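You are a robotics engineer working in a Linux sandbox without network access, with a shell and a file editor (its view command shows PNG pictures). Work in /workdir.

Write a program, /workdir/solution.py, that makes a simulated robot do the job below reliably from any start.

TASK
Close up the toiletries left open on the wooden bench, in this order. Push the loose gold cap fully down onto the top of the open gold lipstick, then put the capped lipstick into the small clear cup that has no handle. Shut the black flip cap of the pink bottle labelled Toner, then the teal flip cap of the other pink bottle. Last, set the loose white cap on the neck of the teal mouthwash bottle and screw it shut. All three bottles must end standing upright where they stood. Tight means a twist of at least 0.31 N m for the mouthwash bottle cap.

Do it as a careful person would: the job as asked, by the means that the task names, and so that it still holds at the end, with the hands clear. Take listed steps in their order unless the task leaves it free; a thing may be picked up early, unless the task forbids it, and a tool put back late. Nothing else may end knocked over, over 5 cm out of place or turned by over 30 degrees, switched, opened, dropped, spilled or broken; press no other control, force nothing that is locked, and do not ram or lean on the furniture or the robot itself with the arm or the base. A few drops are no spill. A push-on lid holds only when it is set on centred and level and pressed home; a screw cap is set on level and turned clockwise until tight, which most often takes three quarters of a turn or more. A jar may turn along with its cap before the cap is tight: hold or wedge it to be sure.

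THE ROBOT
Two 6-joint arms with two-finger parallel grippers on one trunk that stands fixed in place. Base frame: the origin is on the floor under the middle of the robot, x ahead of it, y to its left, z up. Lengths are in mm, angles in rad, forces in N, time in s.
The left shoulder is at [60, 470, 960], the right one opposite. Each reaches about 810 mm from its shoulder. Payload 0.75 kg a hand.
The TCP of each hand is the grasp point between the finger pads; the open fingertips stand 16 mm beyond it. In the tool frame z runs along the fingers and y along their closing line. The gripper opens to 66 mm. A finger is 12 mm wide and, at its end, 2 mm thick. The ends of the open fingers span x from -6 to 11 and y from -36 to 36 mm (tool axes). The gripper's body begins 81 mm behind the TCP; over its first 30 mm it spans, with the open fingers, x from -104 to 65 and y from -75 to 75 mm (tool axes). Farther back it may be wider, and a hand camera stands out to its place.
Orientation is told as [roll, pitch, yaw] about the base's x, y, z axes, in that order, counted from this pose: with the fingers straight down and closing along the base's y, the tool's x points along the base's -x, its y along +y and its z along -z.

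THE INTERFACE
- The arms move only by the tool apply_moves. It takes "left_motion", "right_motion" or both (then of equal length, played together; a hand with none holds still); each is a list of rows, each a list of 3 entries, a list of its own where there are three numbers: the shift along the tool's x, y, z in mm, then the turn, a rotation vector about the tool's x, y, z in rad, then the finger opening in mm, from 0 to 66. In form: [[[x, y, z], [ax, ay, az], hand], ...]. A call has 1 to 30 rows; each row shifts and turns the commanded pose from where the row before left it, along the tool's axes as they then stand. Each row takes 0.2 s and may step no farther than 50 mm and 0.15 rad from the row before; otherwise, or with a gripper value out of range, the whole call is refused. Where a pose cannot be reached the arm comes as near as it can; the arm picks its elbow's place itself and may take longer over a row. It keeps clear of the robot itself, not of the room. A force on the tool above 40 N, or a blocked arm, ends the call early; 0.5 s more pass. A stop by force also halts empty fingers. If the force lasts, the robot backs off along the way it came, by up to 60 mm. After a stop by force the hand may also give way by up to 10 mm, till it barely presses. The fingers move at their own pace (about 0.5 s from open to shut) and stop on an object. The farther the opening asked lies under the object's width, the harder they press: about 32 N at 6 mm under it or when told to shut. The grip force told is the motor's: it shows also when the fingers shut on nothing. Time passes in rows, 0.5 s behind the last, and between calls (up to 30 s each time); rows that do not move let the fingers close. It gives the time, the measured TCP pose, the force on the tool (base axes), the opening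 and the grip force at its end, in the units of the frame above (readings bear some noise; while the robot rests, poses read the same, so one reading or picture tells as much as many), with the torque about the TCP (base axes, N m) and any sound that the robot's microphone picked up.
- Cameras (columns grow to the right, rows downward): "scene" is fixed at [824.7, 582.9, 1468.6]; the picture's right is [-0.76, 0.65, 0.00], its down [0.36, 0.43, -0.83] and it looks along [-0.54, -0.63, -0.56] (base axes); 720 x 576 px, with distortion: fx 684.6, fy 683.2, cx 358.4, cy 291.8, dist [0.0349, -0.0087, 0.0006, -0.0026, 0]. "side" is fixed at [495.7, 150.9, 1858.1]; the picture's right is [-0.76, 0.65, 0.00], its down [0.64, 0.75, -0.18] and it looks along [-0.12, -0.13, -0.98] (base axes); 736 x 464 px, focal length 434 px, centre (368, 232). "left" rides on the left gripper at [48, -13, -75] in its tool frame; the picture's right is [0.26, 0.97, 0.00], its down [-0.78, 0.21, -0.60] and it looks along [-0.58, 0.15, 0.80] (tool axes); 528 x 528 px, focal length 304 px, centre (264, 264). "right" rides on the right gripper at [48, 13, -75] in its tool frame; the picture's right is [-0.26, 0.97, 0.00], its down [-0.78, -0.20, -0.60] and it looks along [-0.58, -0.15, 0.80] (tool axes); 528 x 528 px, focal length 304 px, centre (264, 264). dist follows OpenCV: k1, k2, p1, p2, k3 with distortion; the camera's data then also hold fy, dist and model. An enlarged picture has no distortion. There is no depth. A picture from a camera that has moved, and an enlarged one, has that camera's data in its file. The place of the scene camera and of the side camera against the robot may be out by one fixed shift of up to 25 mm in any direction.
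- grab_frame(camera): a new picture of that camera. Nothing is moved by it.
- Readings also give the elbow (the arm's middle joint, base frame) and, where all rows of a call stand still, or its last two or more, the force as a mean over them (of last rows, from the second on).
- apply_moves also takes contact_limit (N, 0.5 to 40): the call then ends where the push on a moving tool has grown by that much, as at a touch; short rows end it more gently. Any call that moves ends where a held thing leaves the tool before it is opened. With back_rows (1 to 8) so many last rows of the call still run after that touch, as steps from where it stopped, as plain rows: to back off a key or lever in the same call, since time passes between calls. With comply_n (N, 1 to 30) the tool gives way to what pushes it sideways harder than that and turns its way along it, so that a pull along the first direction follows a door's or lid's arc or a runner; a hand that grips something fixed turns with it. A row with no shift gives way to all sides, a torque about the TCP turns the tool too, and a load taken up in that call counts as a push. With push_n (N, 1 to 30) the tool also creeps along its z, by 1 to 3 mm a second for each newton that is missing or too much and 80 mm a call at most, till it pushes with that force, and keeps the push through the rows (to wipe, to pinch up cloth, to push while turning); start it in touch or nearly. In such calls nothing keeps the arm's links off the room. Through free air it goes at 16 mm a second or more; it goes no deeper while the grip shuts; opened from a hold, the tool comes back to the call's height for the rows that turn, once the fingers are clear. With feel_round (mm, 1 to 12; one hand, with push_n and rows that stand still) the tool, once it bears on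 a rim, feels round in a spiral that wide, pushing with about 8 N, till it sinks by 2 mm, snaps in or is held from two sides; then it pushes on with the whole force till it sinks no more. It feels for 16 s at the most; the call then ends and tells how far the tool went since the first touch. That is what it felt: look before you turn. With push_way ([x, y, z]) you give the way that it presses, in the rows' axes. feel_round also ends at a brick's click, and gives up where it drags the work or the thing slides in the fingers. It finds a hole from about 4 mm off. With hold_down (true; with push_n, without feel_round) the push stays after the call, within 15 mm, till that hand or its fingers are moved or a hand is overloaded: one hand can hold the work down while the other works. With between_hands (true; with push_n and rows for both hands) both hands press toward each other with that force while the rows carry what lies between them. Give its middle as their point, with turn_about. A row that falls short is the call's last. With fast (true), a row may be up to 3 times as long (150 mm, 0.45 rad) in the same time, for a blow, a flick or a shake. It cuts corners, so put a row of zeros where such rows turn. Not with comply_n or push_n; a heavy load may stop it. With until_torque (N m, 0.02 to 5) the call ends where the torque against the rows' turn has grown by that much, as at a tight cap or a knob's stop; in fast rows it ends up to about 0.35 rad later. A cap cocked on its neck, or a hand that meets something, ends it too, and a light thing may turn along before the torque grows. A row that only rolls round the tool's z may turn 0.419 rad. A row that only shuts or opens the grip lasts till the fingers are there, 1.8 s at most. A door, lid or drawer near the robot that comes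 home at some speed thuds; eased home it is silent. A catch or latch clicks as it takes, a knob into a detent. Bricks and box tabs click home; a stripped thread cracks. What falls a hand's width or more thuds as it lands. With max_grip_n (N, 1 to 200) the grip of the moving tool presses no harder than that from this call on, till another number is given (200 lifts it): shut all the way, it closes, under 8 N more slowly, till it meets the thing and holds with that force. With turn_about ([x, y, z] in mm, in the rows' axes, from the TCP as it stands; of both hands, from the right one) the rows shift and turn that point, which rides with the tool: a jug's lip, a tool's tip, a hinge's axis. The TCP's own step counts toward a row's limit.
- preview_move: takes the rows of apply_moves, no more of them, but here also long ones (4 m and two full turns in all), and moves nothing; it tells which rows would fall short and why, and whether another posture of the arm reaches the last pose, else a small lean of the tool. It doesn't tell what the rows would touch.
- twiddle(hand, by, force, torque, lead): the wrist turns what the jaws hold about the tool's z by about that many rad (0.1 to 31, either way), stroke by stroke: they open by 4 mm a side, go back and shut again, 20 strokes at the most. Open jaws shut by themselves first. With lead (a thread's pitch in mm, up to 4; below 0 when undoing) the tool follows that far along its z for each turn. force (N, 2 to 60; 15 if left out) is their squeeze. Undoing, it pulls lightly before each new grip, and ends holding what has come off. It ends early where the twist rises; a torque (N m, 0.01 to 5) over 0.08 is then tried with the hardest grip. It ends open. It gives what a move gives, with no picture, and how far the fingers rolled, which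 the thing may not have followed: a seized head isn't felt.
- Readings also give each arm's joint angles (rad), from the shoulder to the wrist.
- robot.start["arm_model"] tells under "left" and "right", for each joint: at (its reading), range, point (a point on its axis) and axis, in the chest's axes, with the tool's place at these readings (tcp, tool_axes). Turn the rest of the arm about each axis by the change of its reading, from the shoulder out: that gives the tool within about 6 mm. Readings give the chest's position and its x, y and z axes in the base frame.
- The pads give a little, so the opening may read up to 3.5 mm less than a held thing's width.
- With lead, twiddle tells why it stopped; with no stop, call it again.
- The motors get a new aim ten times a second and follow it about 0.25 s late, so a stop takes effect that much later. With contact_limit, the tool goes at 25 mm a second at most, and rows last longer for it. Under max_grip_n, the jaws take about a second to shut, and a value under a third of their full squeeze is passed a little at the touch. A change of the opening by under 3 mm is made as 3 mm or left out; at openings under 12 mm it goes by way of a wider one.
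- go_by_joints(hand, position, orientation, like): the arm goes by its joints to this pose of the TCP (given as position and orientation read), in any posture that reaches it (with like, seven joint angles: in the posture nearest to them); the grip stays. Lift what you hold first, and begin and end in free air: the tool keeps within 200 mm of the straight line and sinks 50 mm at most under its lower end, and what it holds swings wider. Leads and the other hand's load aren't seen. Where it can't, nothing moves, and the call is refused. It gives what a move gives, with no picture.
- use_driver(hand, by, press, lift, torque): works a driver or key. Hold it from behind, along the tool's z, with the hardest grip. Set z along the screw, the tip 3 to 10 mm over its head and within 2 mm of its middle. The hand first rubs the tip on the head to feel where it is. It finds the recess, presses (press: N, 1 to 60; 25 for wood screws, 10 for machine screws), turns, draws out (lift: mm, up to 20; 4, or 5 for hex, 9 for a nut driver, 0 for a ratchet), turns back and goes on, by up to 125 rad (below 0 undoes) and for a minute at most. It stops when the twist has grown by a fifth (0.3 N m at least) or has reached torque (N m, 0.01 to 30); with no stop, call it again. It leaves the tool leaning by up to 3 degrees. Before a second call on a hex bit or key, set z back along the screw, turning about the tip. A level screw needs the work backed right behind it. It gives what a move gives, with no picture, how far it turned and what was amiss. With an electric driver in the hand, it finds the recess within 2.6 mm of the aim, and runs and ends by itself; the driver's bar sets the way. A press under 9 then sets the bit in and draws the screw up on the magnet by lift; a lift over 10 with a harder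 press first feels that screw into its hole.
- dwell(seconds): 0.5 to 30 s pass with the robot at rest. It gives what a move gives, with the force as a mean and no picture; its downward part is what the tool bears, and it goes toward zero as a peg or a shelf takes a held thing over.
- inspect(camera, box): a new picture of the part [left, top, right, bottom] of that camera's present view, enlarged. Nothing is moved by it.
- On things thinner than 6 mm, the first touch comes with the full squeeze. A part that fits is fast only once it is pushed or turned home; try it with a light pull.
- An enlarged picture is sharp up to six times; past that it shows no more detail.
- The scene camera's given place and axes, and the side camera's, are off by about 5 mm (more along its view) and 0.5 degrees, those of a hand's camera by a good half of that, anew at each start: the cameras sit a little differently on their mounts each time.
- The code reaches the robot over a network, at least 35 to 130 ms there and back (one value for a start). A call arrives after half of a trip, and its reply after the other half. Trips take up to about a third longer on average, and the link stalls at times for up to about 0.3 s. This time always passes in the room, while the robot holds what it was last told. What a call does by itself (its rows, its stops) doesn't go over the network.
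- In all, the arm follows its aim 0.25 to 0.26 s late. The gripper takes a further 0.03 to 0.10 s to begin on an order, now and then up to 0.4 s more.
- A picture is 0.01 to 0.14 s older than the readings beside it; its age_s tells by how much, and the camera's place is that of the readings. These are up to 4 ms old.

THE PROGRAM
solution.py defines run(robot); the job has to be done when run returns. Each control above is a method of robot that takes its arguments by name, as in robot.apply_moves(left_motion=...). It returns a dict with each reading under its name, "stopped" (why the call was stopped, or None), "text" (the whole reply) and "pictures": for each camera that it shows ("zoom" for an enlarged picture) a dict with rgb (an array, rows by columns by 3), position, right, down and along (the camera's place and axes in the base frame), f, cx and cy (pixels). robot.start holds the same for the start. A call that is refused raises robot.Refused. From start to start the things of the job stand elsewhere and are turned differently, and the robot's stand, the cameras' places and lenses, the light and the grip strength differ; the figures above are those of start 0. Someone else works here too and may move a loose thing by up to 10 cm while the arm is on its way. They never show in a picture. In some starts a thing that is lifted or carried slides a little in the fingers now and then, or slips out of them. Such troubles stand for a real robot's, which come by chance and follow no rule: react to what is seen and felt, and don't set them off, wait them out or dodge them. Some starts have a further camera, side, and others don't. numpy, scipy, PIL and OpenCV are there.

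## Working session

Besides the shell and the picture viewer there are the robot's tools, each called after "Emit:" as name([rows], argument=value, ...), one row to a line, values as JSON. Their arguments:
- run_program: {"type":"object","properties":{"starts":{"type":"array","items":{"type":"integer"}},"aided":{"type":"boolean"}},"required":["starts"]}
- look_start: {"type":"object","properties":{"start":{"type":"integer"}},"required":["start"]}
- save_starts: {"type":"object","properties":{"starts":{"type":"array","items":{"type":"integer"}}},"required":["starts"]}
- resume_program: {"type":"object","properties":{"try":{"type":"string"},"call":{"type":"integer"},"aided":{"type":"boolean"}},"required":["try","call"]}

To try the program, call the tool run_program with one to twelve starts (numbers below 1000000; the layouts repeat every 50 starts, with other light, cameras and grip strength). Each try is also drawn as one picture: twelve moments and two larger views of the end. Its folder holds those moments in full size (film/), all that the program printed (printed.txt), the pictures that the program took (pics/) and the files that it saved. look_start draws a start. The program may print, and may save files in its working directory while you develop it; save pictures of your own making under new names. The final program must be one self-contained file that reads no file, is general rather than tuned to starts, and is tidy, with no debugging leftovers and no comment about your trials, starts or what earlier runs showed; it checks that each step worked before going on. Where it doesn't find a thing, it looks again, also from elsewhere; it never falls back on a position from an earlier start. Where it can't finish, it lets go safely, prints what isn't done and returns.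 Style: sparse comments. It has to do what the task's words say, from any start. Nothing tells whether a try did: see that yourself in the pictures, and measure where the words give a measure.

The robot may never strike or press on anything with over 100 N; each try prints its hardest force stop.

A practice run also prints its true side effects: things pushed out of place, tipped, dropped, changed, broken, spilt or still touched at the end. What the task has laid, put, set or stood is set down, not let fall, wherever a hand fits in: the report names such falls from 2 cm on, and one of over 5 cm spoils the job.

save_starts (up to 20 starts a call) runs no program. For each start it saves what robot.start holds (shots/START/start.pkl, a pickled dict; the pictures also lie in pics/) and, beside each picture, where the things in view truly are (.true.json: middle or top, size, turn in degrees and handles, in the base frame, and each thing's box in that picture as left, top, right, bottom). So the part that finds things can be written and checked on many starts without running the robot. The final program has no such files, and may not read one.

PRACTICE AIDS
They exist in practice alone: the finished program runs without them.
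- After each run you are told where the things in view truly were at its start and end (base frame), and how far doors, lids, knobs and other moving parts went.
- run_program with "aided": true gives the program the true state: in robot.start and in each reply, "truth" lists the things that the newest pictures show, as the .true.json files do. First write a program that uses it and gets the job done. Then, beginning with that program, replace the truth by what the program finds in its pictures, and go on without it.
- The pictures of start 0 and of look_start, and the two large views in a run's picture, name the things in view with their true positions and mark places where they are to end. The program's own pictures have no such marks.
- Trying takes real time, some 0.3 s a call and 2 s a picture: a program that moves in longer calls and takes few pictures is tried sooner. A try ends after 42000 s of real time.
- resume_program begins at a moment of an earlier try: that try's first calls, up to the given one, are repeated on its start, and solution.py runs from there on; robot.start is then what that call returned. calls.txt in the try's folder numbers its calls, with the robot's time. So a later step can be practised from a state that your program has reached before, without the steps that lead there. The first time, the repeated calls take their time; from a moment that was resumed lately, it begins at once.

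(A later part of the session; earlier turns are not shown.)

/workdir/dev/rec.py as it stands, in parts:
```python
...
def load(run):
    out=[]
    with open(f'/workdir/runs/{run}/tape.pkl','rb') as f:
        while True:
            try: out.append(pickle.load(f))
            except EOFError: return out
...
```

View /workdir/start0/pics/000_scene.png

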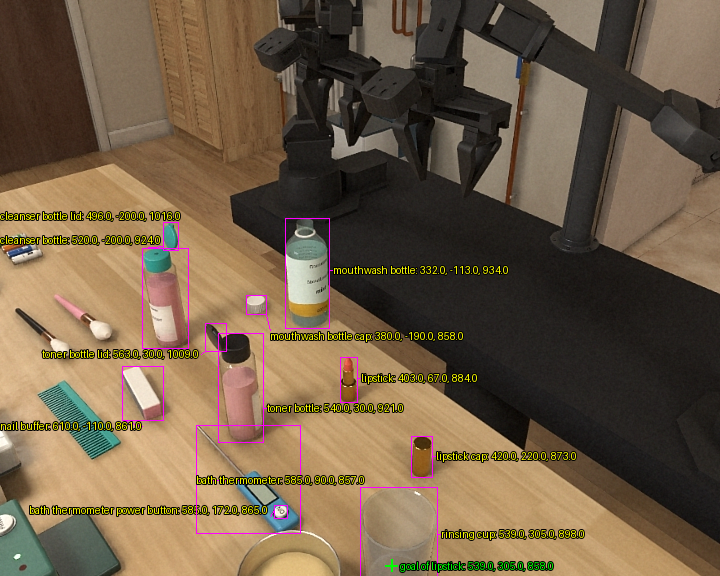

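```bash
cd /workdir/dev; for f in exp2 exp9 exp10 col1; do echo "### $f"; cat $f.py; done; for r in 016 017; do echo "## $r"; tail -45 ../runs/${r}_start0/printed.txt | cut -c1-230; done
```

```text
### exp2
from exp1 import *
from PIL import Image
def show(rb,*names):
    out=[]
    for n in names:
        t=rb.truth[n]
        out.append(f"{n}: c{np.array(t['centre'])} "+' '.join(f"{k}={t[k]}" for k in ('tilt','yaw','now','foot_top_z') if k in t))
    return ' | '.join(out)
def snap(rb,cell,P,name,half=45,cam='scene'):
    v=View(rb.start['pictures']['scene'],*cell.calibration.scene_pose()); u=v.project(np.array(P,float))
    z=rb.inspect(camera=cam,box=[int(u[0]-half),int(u[1]-half),int(u[0]+half),int(u[1]+half)])['pictures']['zoom']
    Image.fromarray(z['rgb']).save(name+'.png')
TIP=np.array([3.5,0,15.5])
def lid(rb,cell,arm,name,lean):
    T=rb.truth; b=T[name]; l=T[name+' lid']; print(l)
    c=np.array(b['centre']); piv=np.array(l['pivot']); d=unit((c-piv)*[1,1,0])
    arm.set_grip(0)
    R=attitude(arm.heading(c),lean)
    def at(a,r=27): return piv+r*(np.cos(a*DEG)*d+np.sin(a*DEG)*UP)
    cell.posts=posts(T)
    p0=piv-22*d+27*UP
    arm.travel(p0+45*UP-R@TIP,R); arm.look()
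    arm.glide(p0-R@TIP,R); print('miss',arm.settle(p0,R,TIP)); v=arm.look(); snap(rb,cell,piv,'a0')
    for i,(x,z) in enumerate([(-12,27),(-7,27),(-2,27),(5,26),(12,24),(18,20),(22,15),(24,11)]):
        p=piv+x*d+z*UP; arm.glide(p-R@TIP,R,pace=4); snap(rb,cell,piv,f'a{i+1}')
        print(x,z,(arm.point(TIP)-piv)@np.c_[d,np.cross(UP,d),UP],arm.force,show(rb,name,name+' lid'))
    for n in (3,6,10,15,20):
        s=arm.send(arm.still(6),push_n=n,push_way=(arm.pose[1].T@-UP).tolist()); print(n,(arm.point(TIP)-piv)@np.c_[d,np.cross(UP,d),UP],arm.force,show(rb,name,name+' lid'),'\n',cell.reply['text'][-400:] if n==3 else '', {k:v for k,v in cell.reply.items() if 'sound' in k or 'heard' in k})
        print('lag',(arm.q-arm.aim)*1e3)
    snap(rb,cell,piv,'b0')
    arm.send([[ (arm.pose[1].T@UP*10).tolist(),[0,0,0],0]]*4+arm.still(2)); print((arm.point(TIP)-piv)@np.c_[d,np.cross(UP,d),UP],arm.force,show(rb,name,name+' lid'))
    print(cell.reply.keys())
def main(rb):
    cell=Cell(rb); cell.survey()
    lid(rb,cell,cell.arms['right'],'cleanser bottle',0.3)
### exp9
from exp8 import *
def main(rb):
    cell=jump(rb,'016_start0'); arm=cell.arms['right']; L=cell.arms['left']; N=('mouthwash bottle cap','mouthwash bottle')
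    def s(tag): print(rb.n,tag,f'q5 {arm.q[5]:.3f} lag5 {(arm.q-arm.aim)[5]*1e3:.0f} Mz {arm.moment[2]} ML {L.moment[2]} op {arm.opening} gf {cell.reply["right_grip_force"]}',arm.point(AX),cell.reply.get('heard',''),C(rb,N[0]),rb.truth[N[0]]['yaw'],rb.truth[N[1]]['yaw'],rb.truth[N[1]]['tilt'])
    arm.set_grip(40); s('open'); arm.shift_aim(arm.aim-[0,0,0,0,0,3.0],pace=40); s('back'); arm.set_grip(0); s('shut')
    for i in range(34):
        arm.shift_aim(arm.aim+[0,0,0,0,0,0.1],pace=40); s('')
    arm.look()
### exp10
from exp4 import *
def main(rb):
    cell=Cell(rb); arm=cell.arms['left']; cal=cell.calibration
    p=np.array([500,120,1080.]); R=attitude(arm.heading(p),0.4)
    cell.blanket=150
    arm.travel(p,R)
    def gbj(aim):
        p,R=forward(aim)[:2]
        cell.take(rb.go_by_joints(hand=arm.side,position=(p+arm.shoulder).tolist(),like=arm.joint_angles,orientation=Rotation.from_matrix(R*[-1,1,-1]).as_euler('xyz').tolist())); arm.aim=aim
    d=np.array([1,0,1.5,1.5,-1.5,0])*1e-3
    for name,kick in (('gbj',None),('none',[0,0,0]),('s12',[12,0,0]),('s6',[6,0,0]),('mix',[8,4,1]),('s-12',[-12,0,0]),('s18',[18,0,0])):
        arm.travel(p-[0,5,5],R); 
        arm.send(arm.rows(arm.aim+d*12,5)+arm.still(2)); out=[]; t=rb.t
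        for i in range(8):
            aim=arm.aim+d
            if kick is None: gbj(aim)
            else: arm.send(arm.rows(aim-np.r_[0,kick[0],kick[1],0,kick[2],0]*1e-3,38)+arm.rows(aim,38)+arm.still(1))
            out.append((arm.q-arm.aim)[:5]*1e3)
        out=np.array(out); print(name,round(rb.t-t,1),'mean',out.mean(0).round(1),'sd',out.std(0).round(1)); print(out[:,[0,2,3,4]].T.round(1))
### col1
from exp4 import *
import pickle
def quiet(f):
    import io,contextlib
    def g(*a,**k):
        with contextlib.redirect_stdout(io.StringIO()): return f(*a,**k)
    return g
def main(rb):
    cell=Cell(rb); cell.survey(); print(); cal=cell.calibration
    data=dict(views=[],truth=None)
    def keep(tag,v,arm=None):
        pic=dict(v.picture,rgb=cv2.imencode('.png',v.rgb)[1])
        data['views'].append(dict(tag=tag,pic=pic,p=v.p,R=v.R,camera=v.camera,q=None if arm is None else arm.q,opening=None if arm is None else arm.opening,
            tool=None if arm is None else arm.pose,truth=dict(rb.truth)))
    for arm,pic,q in cell.shots:
        q0=arm.q; arm.q=q; keep('survey',arm.view(pic),arm); arm.q=q0
    for z in cell.zooms: keep('tile',View(z,*cal.scene_pose(),'scene'))
    keep('scene',View(cell.scene,*cal.scene_pose(),'scene'))
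    def zoom(tag,arm,v,P,size):
        u=v.project(P); h=max(size*v.f/norm(P-v.p),44); u=np.clip(u,h,v.size-h)
        z=rb.inspect(camera=v.camera,box=[int(u[0]-h),int(u[1]-h),int(u[0]+h),int(u[1]+h)])['pictures']['zoom']
        keep(tag+' zoom',View(z,v.p,v.R,v.camera),arm)
    k=0
    for name,side,z,hs,size in (('lipstick cap','left',32,(75,25),45),('lipstick','left',68+44,(40,0),55),('rinsing cup','left',95+70,(30,),80),('toner bottle',None,175,(60,),55),
                         ('cleanser bottle','right',182,(60,),55),('mouthwash bottle cap','right',9,(80,25),40),('mouthwash bottle','right',168+17,(50,0),45)):
        try:
            c=C(rb,name); side=side or ('left' if c[1]>0 else 'right'); arm=cell.arms[side]
            if side=='right' and k==0 or side=='right' and cell.arms['left'].point(PINCH)[1]<400: cell.posts=posts(rb.truth); cell.park(cell.arms['left'])
            cell.posts=posts(rb.truth); g=c*[1,1,0]+UP*(cal.bench+z)
            R=quiet(pick)(cell,arm,g+UP*hs[-1],66,np.arange(0,1.0,0.1),[0],np.arange(-1.5,1.6,0.3),PINCH,rise=(0,hs[0]-hs[-1]+5))
            for i,h in enumerate(hs):
                if i==0: arm.travel(g+h*UP-R@PINCH,R)
                else:
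                    arm.glide(g+(h+4)*UP-R@PINCH,R); k+=1; arm.settle(g+(h+4)*UP,R); print()
                    for nm,stir in (('s10',[0,10,0,0,0,0]),('mix',[0,7,3,0,1,0]),('no',[0]*6)):
                        arm.stir=np.array(stir)*1e-3; errs=[]
                        for it in range(5):
                            at,J=arm.slopes(PINCH); tg=(g+np.r_[np.random.randn(2)*0.5,0]); step=np.zeros(6); step[[0,4]]=np.linalg.lstsq(J[:2,[0,4]],(tg-at)[:2],rcond=0.1)[0]
                            arm.follow([arm.q+step]); errs.append(rot_z(arm.heading(g)).T@(arm.point(PINCH)-at-J@step))
                        print('  ',name[:12],nm,'rms',np.sqrt(np.mean(np.square(errs),0)).round(2),end='')
                    arm.stir=np.array([0,10,0,0,0,0])*1e-3
                    at,J=arm.slopes(PINCH); step=np.zeros(6); step[1]=-4/J[2,1]; arm.follow([arm.q+step],4); print(' drop',(rot_z(arm.heading(g)).T@(arm.point(PINCH)-at-J@step)).round(1))
                n=len(cal.sightings); v=arm.look(); keep(f'{name} {h}',v,arm)
                if len(cal.sightings)==n or norm(C(rb,name)-c)>0: print(name,h,'sight',len(cal.sightings)-n,'moved',C(rb,name)-c)
                t=rb.truth[name]; top=c*[1,1,0]+UP*(850+t['size'][2]*(0.5 if t['size'][2]<100 else 1.0))
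                zoom(f'{name} {h}',arm,v,top,size)
            zoom(name+' scene',None,View(cell.scene,*cal.scene_pose(),'scene'),top,size)
            arm.glide(g+(hs[0]+5)*UP-R@PINCH,R)
        except Trouble as e: print(name,'TROUBLE',e)
        except Exception as e:
            import traceback; traceback.print_exc()
    data.update(bench=cal.bench,log=cell.log,x=cal.x,mount=cal.mount)
    pickle.dump(data,open('data.pkl','wb')); print('time',rb.t,rb.n)
## 016
True True True True True True True True True True True True 
[121] L pinch [ 337.7 -114.4  944.2] lag [ 2. 10.  1.  1.  5. -2.] F [ 2. -2.  3.] op 56.0  mouthwash bottle cap: c[ 338. -109. 1021.] tilt=1 yaw=108.0 foot_top_z=[1012.0, 1029.0] | mouthwash bottle: c[ 337. -110.  938.] tilt=1 ya
[-0.3 -0.3  0.9]
[126] around cap pinch [ 340.2 -107.2 1014.5] lag [ 1. 14.  6.  0. -3.  0.] F [-5. -7. -3.] op 45.1  mouthwash bottle cap: c[ 337. -109. 1018.] tilt=1 yaw=108.0 foot_top_z=[1009.0, 1026.0] | mouthwash bottle: c[ 336. -109.  935.] 
[127] shut pinch [ 341.  -106.9 1015.4] lag [ 0. 18. -2. -1.  3. -1.] F [-5. -7. -1.] op 28.2  mouthwash bottle cap: c[ 337. -108. 1018.] tilt=1 yaw=108.0 foot_top_z=[1010.0, 1026.0] | mouthwash bottle: c[ 336. -109.  935.] tilt=1
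[128] q5 -2.228 Mz 0.06 ML -0.03 pinch [ 341.8 -108.8 1015.3] lag [-1. 18. -2. -4.  3.  3.] F [ 0. -1.  2.] op 28.2  mouthwash bottle cap: c[ 338. -107. 1018.] tilt=1 yaw=85.0 foot_top_z=[1010.0, 1026.0] | mouthwash bottle: c[ 336
[129] q5 -1.831 Mz 0.02 ML 0.02 pinch [ 342.  -110.5 1015.1] lag [-2. 18. -1. -3.  3. -0.] F [-2. -5.  2.] op 28.2  mouthwash bottle cap: c[ 339. -107. 1018.] tilt=1 yaw=62.0 foot_top_z=[1010.0, 1026.0] | mouthwash bottle: c[ 337.
[130] q5 -1.436 Mz 0.04 ML 0.04 pinch [ 341.6 -111.7 1015. ] lag [-3. 18. -1. -4.  4. -5.] F [-0. -2.  1.] op 28.2  mouthwash bottle cap: c[ 339. -107. 1018.] tilt=1 yaw=39.0 foot_top_z=[1010.0, 1026.0] | mouthwash bottle: c[ 338.
[132] q5 -1.039 Mz 0.06 ML 0.03 pinch [ 340.2 -112.3 1014.2] lag [-3. 17.  2. -3.  2. -8.] F [2. 1. 3.] op 27.8  mouthwash bottle cap: c[ 340. -106. 1017.] tilt=1 yaw=16.0 foot_top_z=[1009.0, 1026.0] | mouthwash bottle: c[ 339. -1
[133] q5 -0.639 Mz 0.07 ML -0.02 pinch [ 338.8 -112.8 1013.7] lag [-3. 19. -0. -2.  6. -8.] F [ -9. -13.  -2.] op 27.8  mouthwash bottle cap: c[ 341. -106. 1017.] tilt=1 yaw=-7.0 foot_top_z=[1008.0, 1025.0] | mouthwash bottle: c[ 
[134] q5 -0.233 Mz 0.08 ML -0.06 pinch [ 337.3 -112.1 1013.6] lag [-1. 19.  0. -5.  5. -2.] F [-5. -8.  0.] op 27.8  mouthwash bottle cap: c[ 341. -106. 1017.] tilt=1 yaw=-30.0 foot_top_z=[1008.0, 1025.0] | mouthwash bottle: c[ 34
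[135] q5 0.164 Mz 0.07 ML -0.08 pinch [ 336.  -111.1 1013.3] lag [-1. 20. -0. -2.  6. -5.] F [-2. -3.  0.] op 27.8  mouthwash bottle cap: c[ 342. -106. 1016.] tilt=1 yaw=-53.0 foot_top_z=[1008.0, 1025.0] | mouthwash bottle: c[ 340
[137] q5 0.565 Mz 0.1 ML -0.04 pinch [ 334.5 -110.2 1013.6] lag [ 1. 19.  0. -1.  6. -4.] F [-5. -6. -1.] op 27.8  mouthwash bottle cap: c[ 342. -107. 1016.] tilt=1 yaw=-75.0 foot_top_z=[1008.0, 1025.0] | mouthwash bottle: c[ 340.
[138] q5 0.966 Mz 0.08 ML 0.0 pinch [ 334.1 -108.8 1012.8] lag [ 2. 21. -1. -1.  7. -3.] F [-4. -5. -1.] op 27.8  mouthwash bottle cap: c[ 341. -107. 1016.] tilt=1 yaw=-98.0 foot_top_z=[1008.0, 1024.0] | mouthwash bottle: c[ 340. 
[139] q5 1.366 Mz 0.07 ML -0.01 pinch [ 334.3 -107.3 1012.7] lag [ 1. 20.  1.  2.  4. -3.] F [-4. -5. -1.] op 27.8  mouthwash bottle cap: c[ 341. -108. 1016.] tilt=1 yaw=-121.0 foot_top_z=[1008.0, 1024.0] | mouthwash bottle: c[ 33
[140] q5 1.424 Mz 0.12 ML -0.03 pinch [ 334.3 -107.  1012.6] lag [ 1. 22. -0.  3.  5. -5.] F [-4. -5. -0.] op 27.8  mouthwash bottle cap: c[ 341. -108. 1016.] tilt=1 yaw=-125.0 foot_top_z=[1008.0, 1024.0] | mouthwash bottle: c[ 33
[142] q5 1.483 Mz 0.08 ML -0.03 pinch [ 334.  -106.2 1013.3] lag [ 2. 21.  1.  2.  4. -7.] F [-4. -5.  0.] op 27.8  mouthwash bottle cap: c[ 341. -108. 1016.] tilt=1 yaw=-128.0 foot_top_z=[1007.0, 1024.0] | mouthwash bottle: c[ 33
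[143] q5 1.543 Mz 0.1 ML -0.04 pinch [ 334.2 -106.3 1013.2] lag [ 1. 23. -1.  2.  6. -6.] F [-5. -6. -0.] op 27.8  mouthwash bottle cap: c[ 341. -108. 1016.] tilt=1 yaw=-131.0 foot_top_z=[1007.0, 1024.0] | mouthwash bottle: c[ 339
[144] q5 1.601 Mz 0.08 ML -0.07 pinch [ 334.5 -106.1 1013.2] lag [ 2. 22. -1.  1.  5. -9.] F [-5. -6. -0.] op 27.8  mouthwash bottle cap: c[ 340. -108. 1016.] tilt=1 yaw=-135.0 foot_top_z=[1007.0, 1024.0] | mouthwash bottle: c[ 33
[145] q5 1.668 Mz 0.11 ML -0.03 pinch [ 334.5 -105.9 1013.1] lag [ 2. 22.  0.  2.  4. -2.] F [-1. -1.  0.] op 27.8  mouthwash bottle cap: c[ 340. -108. 1016.] tilt=1 yaw=-139.0 foot_top_z=[1007.0, 1024.0] | mouthwash bottle: c[ 33
[147] q5 1.724 Mz 0.09 ML -0.01 pinch [ 334.3 -105.2 1013.3] lag [ 2. 22. -0.  3.  4. -5.] F [-2. -1. -0.] op 27.8  mouthwash bottle cap: c[ 340. -108. 1015.] tilt=1 yaw=-142.0 foot_top_z=[1007.0, 1024.0] | mouthwash bottle: c[ 33
[148] q5 1.782 Mz 0.1 ML -0.05 pinch [ 334.5 -105.2 1013.1] lag [ 1. 23. -0.  4.  5. -7.] F [-7. -9. -1.] op 27.8  mouthwash bottle cap: c[ 340. -108. 1015.] tilt=1 yaw=-145.0 foot_top_z=[1007.0, 1024.0] | mouthwash bottle: c[ 339
[149] q5 1.844 Mz 0.07 ML -0.05 pinch [ 334.7 -105.  1013.2] lag [ 2. 24. -3.  3.  7. -5.] F [ -8. -10.  -2.] op 27.8  mouthwash bottle cap: c[ 340. -108. 1015.] tilt=1 yaw=-149.0 foot_top_z=[1007.0, 1024.0] | mouthwash bottle: c[
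[150] q5 1.905 Mz 0.09 ML -0.04 pinch [ 334.9 -104.9 1013.1] lag [ 1. 24. -2.  4.  7. -5.] F [-3. -3. -0.] op 27.8  mouthwash bottle cap: c[ 340. -109. 1015.] tilt=1 yaw=-152.0 foot_top_z=[1007.0, 1024.0] | mouthwash bottle: c[ 33
[152] q5 1.966 Mz 0.09 ML 0.03 pinch [ 335.  -104.9 1013.3] lag [ 2. 23. -1.  3.  6. -3.] F [-1. -1. -0.] op 27.8  mouthwash bottle cap: c[ 340. -109. 1015.] tilt=1 yaw=-156.0 foot_top_z=[1007.0, 1024.0] | mouthwash bottle: c[ 339
[153] q5 2.024 Mz 0.09 ML 0.0 pinch [ 335.4 -104.9 1012.9] lag [ 2. 24. -2.  2.  6. -5.] F [-1. -1.  0.] op 27.8  mouthwash bottle cap: c[ 339. -109. 1015.] tilt=1 yaw=-159.0 foot_top_z=[1007.0, 1023.0] | mouthwash bottle: c[ 338.
[154] q5 2.084 Mz 0.06 ML -0.02 pinch [ 335.5 -104.8 1012.7] lag [ 1. 24. -2.  4.  7. -6.] F [-1. -1. -0.] op 27.8  mouthwash bottle cap: c[ 339. -109. 1015.] tilt=1 yaw=-162.0 foot_top_z=[1007.0, 1023.0] | mouthwash bottle: c[ 33
[155] q5 2.143 Mz 0.07 ML -0.01 pinch [ 335.7 -105.  1012.4] lag [ 1. 24. -0.  3.  5. -7.] F [-2. -2. -0.] op 27.8  mouthwash bottle cap: c[ 339. -109. 1015.] tilt=1 yaw=-166.0 foot_top_z=[1007.0, 1023.0] | mouthwash bottle: c[ 33
[157] q5 2.204 Mz 0.05 ML -0.01 pinch [ 335.7 -104.9 1013. ] lag [ 1. 23. -0.  4.  5. -5.] F [-2. -2.  0.] op 27.8  mouthwash bottle cap: c[ 339. -109. 1015.] tilt=1 yaw=-169.0 foot_top_z=[1007.0, 1023.0] | mouthwash bottle: c[ 33
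## 017
True True True True True True True True True True True True 
158 open q5 2.208 lag5 -1 Mz 0.04 ML 0.04 op 40.0 gf 0.0 [ 337.8 -106.  1012.5]  [ 339. -109. 1015.] -169.0 -169.0 1
159 back q5 -0.783 lag5 8 Mz -0.05 ML 0.02 op 40.0 gf 0.1 [ 338.2 -107.2 1012.7]  [ 339. -109. 1015.] -169.0 -169.0 1
160 shut q5 -0.785 lag5 5 Mz -0.04 ML 0.08 op 28.2 gf 32.2 [ 337.7 -107.  1012.8]  [ 340. -108. 1015.] -169.0 -169.0 1
161  q5 -0.693 lag5 -2 Mz 0.07 ML 0.03 op 28.2 gf 31.8 [ 337.6 -107.  1012.6]  [ 339. -109. 1015.] -174.0 -169.0 1
162  q5 -0.590 lag5 0 Mz 0.09 ML 0.04 op 28.2 gf 32.0 [ 337.7 -107.  1012.5]  [ 339. -109. 1015.] 180.0 -169.0 1
163  q5 -0.494 lag5 -4 Mz 0.06 ML 0.02 op 28.2 gf 32.1 [ 337.8 -107.1 1012.4]  [ 339. -109. 1015.] 174.0 -169.0 1
164  q5 -0.395 lag5 -5 Mz 0.08 ML 0.01 op 28.2 gf 32.2 [ 337.9 -107.2 1012.3]  [ 339. -109. 1014.] 168.0 -169.0 1
165  q5 -0.292 lag5 -2 Mz 0.1 ML 0.05 op 28.2 gf 31.7 [ 337.9 -107.3 1012.3]  [ 339. -109. 1014.] 163.0 -170.0 1
166  q5 -0.191 lag5 -0 Mz 0.04 ML 0.02 op 28.2 gf 31.8 [ 338.1 -107.4 1012.2]  [ 338. -109. 1014.] 157.0 -170.0 1
167  q5 -0.091 lag5 -1 Mz 0.1 ML 0.03 op 28.2 gf 32.1 [ 338.  -107.5 1012.1]  [ 338. -109. 1014.] 151.0 -170.0 0
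168  q5 0.006 lag5 -3 Mz 0.08 ML 0.01 op 28.2 gf 32.0 [ 338.3 -107.8 1012.3]  [ 338. -109. 1014.] 145.0 -170.0 0
169  q5 0.106 lag5 -4 Mz 0.05 ML 0.01 op 28.2 gf 32.1 [ 338.4 -108.  1012.3]  [ 338. -109. 1014.] 140.0 -170.0 0
170  q5 0.205 lag5 -4 Mz 0.13 ML -0.02 op 28.2 gf 32.4 [ 338.4 -108.1 1012.3]  [ 338. -109. 1014.] 134.0 -170.0 0
171  q5 0.299 lag5 -10 Mz 0.22 ML -0.17 op 28.2 gf 32.5 [ 338.2 -108.3 1012.3]  [ 338. -109. 1014.] 129.0 -170.0 0
172  q5 0.391 lag5 -18 Mz 0.37 ML -0.24 op 28.2 gf 31.7 [ 338.2 -108.3 1012.3]  [ 338. -109. 1014.] 123.0 -170.0 0
173  q5 0.482 lag5 -27 Mz 0.45 ML -0.31 op 28.2 gf 32.5 [ 338.2 -108.3 1012.3]  [ 337. -108. 1014.] 119.0 -170.0 0
174  q5 0.582 lag5 -28 Mz 0.51 ML -0.39 op 27.8 gf 32.3 [ 338.3 -108.3 1012.2]  [ 336. -108. 1014.] 117.0 -170.0 1
175  q5 0.672 lag5 -37 Mz 0.56 ML -0.47 op 27.8 gf 31.7 [ 338.3 -108.4 1012.3]  [ 336. -108. 1014.] 114.0 -170.0 1
176  q5 0.764 lag5 -45 Mz 0.66 ML -0.54 op 27.8 gf 32.5 [ 338.6 -108.6 1012.2]  [ 336. -108. 1014.] 110.0 -170.0 1
177  q5 0.866 lag5 -43 Mz 0.73 ML -0.62 op 27.8 gf 32.9 [ 339. -109. 1012.]  [ 336. -108. 1014.] 105.0 -170.0 1
178  q5 0.966 lag5 -44 Mz 0.72 ML -0.58 op 28.2 gf 32.2 [ 339.8 -109.8 1012.3]  [ 335. -108. 1014.] 105.0 -170.0 1
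179  q5 1.075 lag5 -34 Mz 0.59 ML -0.47 op 28.2 gf 32.2 [ 340.9 -110.4 1012. ]  [ 335. -108. 1014.] 105.0 -170.0 1
180  q5 1.180 lag5 -29 Mz 0.48 ML -0.38 op 27.8 gf 31.6 [ 341.8 -111.4 1012.3]  [ 335. -108. 1014.] 105.0 -170.0 1
181  q5 1.272 lag5 -37 Mz 0.61 ML -0.47 op 27.8 gf 32.1 [ 341.5 -111.4 1012.3]  [ 336. -107. 1014.] 105.0 -170.0 1
182  q5 1.369 lag5 -40 Mz 0.73 ML -0.56 op 27.8 gf 31.5 [ 342.2 -111.9 1012.2]  [ 336. -107. 1014.] 105.0 -170.0 1
183  q5 1.485 lag5 -24 Mz 0.37 ML -0.32 op 27.5 gf 31.9 [ 343.5 -113.6 1012.5]  [ 337. -107. 1014.] 106.0 -170.0 2
184  q5 1.575 lag5 -34 Mz 0.52 ML -0.48 op 27.2 gf 31.9 [ 343.9 -114.8 1012.7]  [ 337. -106. 1014.] 106.0 -170.0 2
185  q5 1.671 lag5 -38 Mz 0.53 ML -0.32 op 26.9 gf 32.6 [ 345.3 -115.5 1012.7]  [ 337. -105. 1014.] 106.0 -170.0 2
186  q5 1.784 lag5 -25 Mz 0.4 ML -0.2 op 25.6 gf 31.9 [ 346.4 -116.7 1013.2]  [ 339. -104. 1014.] 106.0 -170.0 3
187  q5 1.879 lag5 -30 Mz 0.5 ML -0.2 op 24.6 gf 31.4 [ 346.9 -117.3 1013.5]  [ 340. -103. 1014.] 106.0 -170.0 3
188  q5 1.996 lag5 -13 Mz 0.22 ML 0.0 op 23.0 gf 31.9 [ 346.8 -119.  1013.7]  [ 341. -102. 1015.] 106.0 -170.0 4
189  q5 2.088 lag5 -21 Mz 0.27 ML -0.04 op 21.1 gf 31.9 [ 346.7 -119.2 1014. ]  [ 342. -100. 1015.] 106.0 -170.0 5
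190  q5 2.207 lag5 -2 Mz 0.07 ML 0.11 op 18.6 gf 32.1 [ 346.8 -119.3 1014.3]  [ 344.  -98. 1015.] 107.0 -169.0 5
   [191] stopped: stopped in row 3 (right hand): the held thing left the tool; the commanded pose is now the measured one
191  q5 2.302 lag5 -7 Mz 0.0 ML -0.01 op 0.0 gf 24.7 [ 345.1 -116.  1014.4]  [ 340.  -91. 1015.] 106.0 -170.0 11
192  q5 2.400 lag5 -9 Mz 0.0 ML 0.01 op 0.0 gf 25.1 [ 345.  -116.4 1014.3]  [ 340.  -91. 1015.] 106.0 -170.0 11
193  q5 2.494 lag5 -15 Mz 0.07 ML -0.09 op 0.0 gf 25.4 [ 344.4 -117.  1014.2]  [ 340.  -91. 1015.] 106.0 -170.0 11
194  q5 2.597 lag5 -12 Mz 0.02 ML 0.06 op 0.0 gf 24.7 [ 344.3 -117.3 1014.3]  [ 340.  -91. 1015.] 106.0 -170.0 11
```

```bash
cd /workdir/dev; python3 - <<'E'
import pickle,numpy as np
L=pickle.load(open('layouts.pkl','rb'))
print(L[0].keys())
for i,l in enumerate(L):
    print(i,' '.join(f"{n[:4]}{'c' if n.endswith('cap') else ''}({l[n][0]:.0f},{l[n][1]:.0f})" for n in ('lipstick cap','lipstick','rinsing cup','toner bottle','cleanser bottle','mouthwash bottle','mouthwash bottle cap') if n in l))
E
```

```text
dict_keys(['lipstick', 'rinsing cup', 'toner bottle lid', 'cleanser bottle lid', 'mouthwash bottle', 'mouthwash bottle cap', 'lipstick cap', 'cleanser bottle', 'toner bottle', 'bath thermometer power button', 'bath thermometer', 'nail buffer'])
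0 lipsc(420,220) lips(403,67) rins(539,305) tone(540,30) clea(520,-200) mout(332,-113) moutc(380,-190)
1 lipsc(470,170) lips(522,58) rins(523,277) tone(590,-20) clea(570,-250) mout(394,2) moutc(430,-240)
2 lipsc(470,170) lips(366,93) rins(536,259) tone(590,-20) clea(570,-250) mout(515,-47) moutc(430,-240)
3 lipsc(420,120) lips(506,89) rins(488,249) tone(540,-70) clea(520,-300) mout(504,-186) moutc(380,-290)
4 lipsc(420,170) lips(487,49) rins(489,233) tone(540,-20) clea(520,-250) mout(383,-30) moutc(380,-240)
5 lipsc(420,170) lips(525,95) rins(372,276) tone(540,-20) clea(520,-250) mout(487,-91) moutc(380,-240)
6 lipsc(470,120) lips(390,-1) rins(453,289) tone(590,-70) clea(570,-300) mout(503,-206) moutc(430,-290)
7 lipsc(420,170) lips(520,127) rins(490,329) tone(540,-20) clea(520,-250) mout(434,-147) moutc(380,-240)
8 lipsc(470,170) lips(445,-22) rins(528,340) tone(590,-20) clea(570,-250) mout(486,-149) moutc(430,-240)
9 lipsc(470,120) lips(444,74) rins(502,292) tone(590,-70) clea(570,-300) mout(476,-50) moutc(430,-290)
10 lipsc(420,220) lips(400,108) rins(461,410) tone(540,30) clea(520,-200) mout(407,-110) moutc(380,-190)
11 lipsc(420,170) lips(361,4) rins(390,279) tone(540,-20) clea(520,-250) mout(440,4) moutc(380,-240)
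12 lipsc(420,170) lips(447,49) rins(525,352) tone(540,-20) clea(520,-250) mout(378,-70) moutc(380,-240)
13 lipsc(420,170) lips(507,47) rins(512,239) tone(540,-20) clea(520,-250) mout(479,-113) moutc(380,-240)
14 lipsc(470,120) lips(406,21) rins(404,207) tone(590,-70) clea(570,-300) mout(427,-149) moutc(430,-290)
15 lipsc(470,170) lips(387,170) rins(512,280) tone(590,-20) clea(570,-250) mout(563,-173) moutc(430,-240)
16 lipsc(470,220) lips(544,165) rins(514,401) tone(590,30) clea(570,-200) mout(440,-97) moutc(430,-190)
17 lipsc(420,170) lips(371,24) rins(488,116) tone(540,-20) clea(520,-250) mout(398,-75) moutc(380,-240)
18 lipsc(420,220) lips(354,211) rins(407,395) tone(540,30) clea(520,-200) mout(422,-118) moutc(380,-190)
19 lipsc(470,220) lips(513,208) rins(493,336) tone(590,30) clea(570,-200) mout(383,-45) moutc(430,-190)
20 lipsc(420,170) lips(539,97) rins(483,370) tone(540,-20) clea(520,-250) mout(471,-142) moutc(380,-240)
21 lipsc(420,270) lips(357,127) rins(505,215) tone(540,80) clea(520,-150) mout(444,-55) moutc(380,-140)
22 lipsc(420,120) lips(477,83) rins(524,284) tone(540,-70) clea(520,-300) mout(345,-173) moutc(380,-290)
23 lipsc(470,170) lips(437,100) rins(443,250) tone(590,-20) clea(570,-250) mout(483,-135) moutc(430,-240)
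24 lipsc(420,170) lips(467,84) rins(468,282) tone(540,-20) clea(520,-250) mout(423,-13) moutc(380,-240)
25 lipsc(420,170) lips(366,131) rins(492,222) tone(540,-20) clea(520,-250) mout(436,-166) moutc(380,-240)
26 lipsc(420,120) lips(341,-5) rins(514,276) tone(540,-70) clea(520,-300) mout(482,-208) moutc(380,-290)
27 lipsc(420,170) lips(484,101) rins(488,342) tone(540,-20) clea(520,-250) mout(322,-160) moutc(380,-240)
28 lipsc(470,220) lips(519,65) rins(547,321) tone(590,30) clea(570,-200) mout(422,-70) moutc(430,-190)
29 lipsc(420,170) lips(382,56) rins(446,353) tone(540,-20) clea(520,-250) mout(342,-119) moutc(380,-240)
30 lipsc(420,120) lips(442,71) rins(480,191) tone(540,-70) clea(520,-300) mout(446,-163) moutc(380,-290)
31 lipsc(470,120) lips(522,-16) rins(501,251) tone(590,-70) clea(570,-300) mout(590,-219) moutc(430,-290)
32 lipsc(420,220) lips(440,-17) rins(521,378) tone(540,30) clea(520,-200) mout(514,-65) moutc(380,-190)
33 lipsc(420,170) lips(334,10) rins(448,240) tone(540,-20) clea(520,-250) mout(397,-61) moutc(380,-240)
34 lipsc(420,220) lips(376,152) rins(450,308) tone(540,30) clea(520,-200) mout(346,-29) moutc(380,-190)
35 lipsc(470,220) lips(480,19) rins(544,253) tone(590,30) clea(570,-200) mout(478,-105) moutc(430,-190)
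36 lipsc(420,170) lips(343,176) rins(385,330) tone(540,-20) clea(520,-250) mout(429,-104) moutc(380,-240)
37 lipsc(470,220) lips(424,114) rins(487,307) tone(590,30) clea(570,-200) mout(558,-108) moutc(430,-190)
38 lipsc(420,170) lips(478,159) rins(480,368) tone(540,-20) clea(520,-250) mout(443,-75) moutc(380,-240)
39 lipsc(420,170) lips(494,135) rins(512,298) tone(540,-20) clea(520,-250) mout(441,-168) moutc(380,-240)
```

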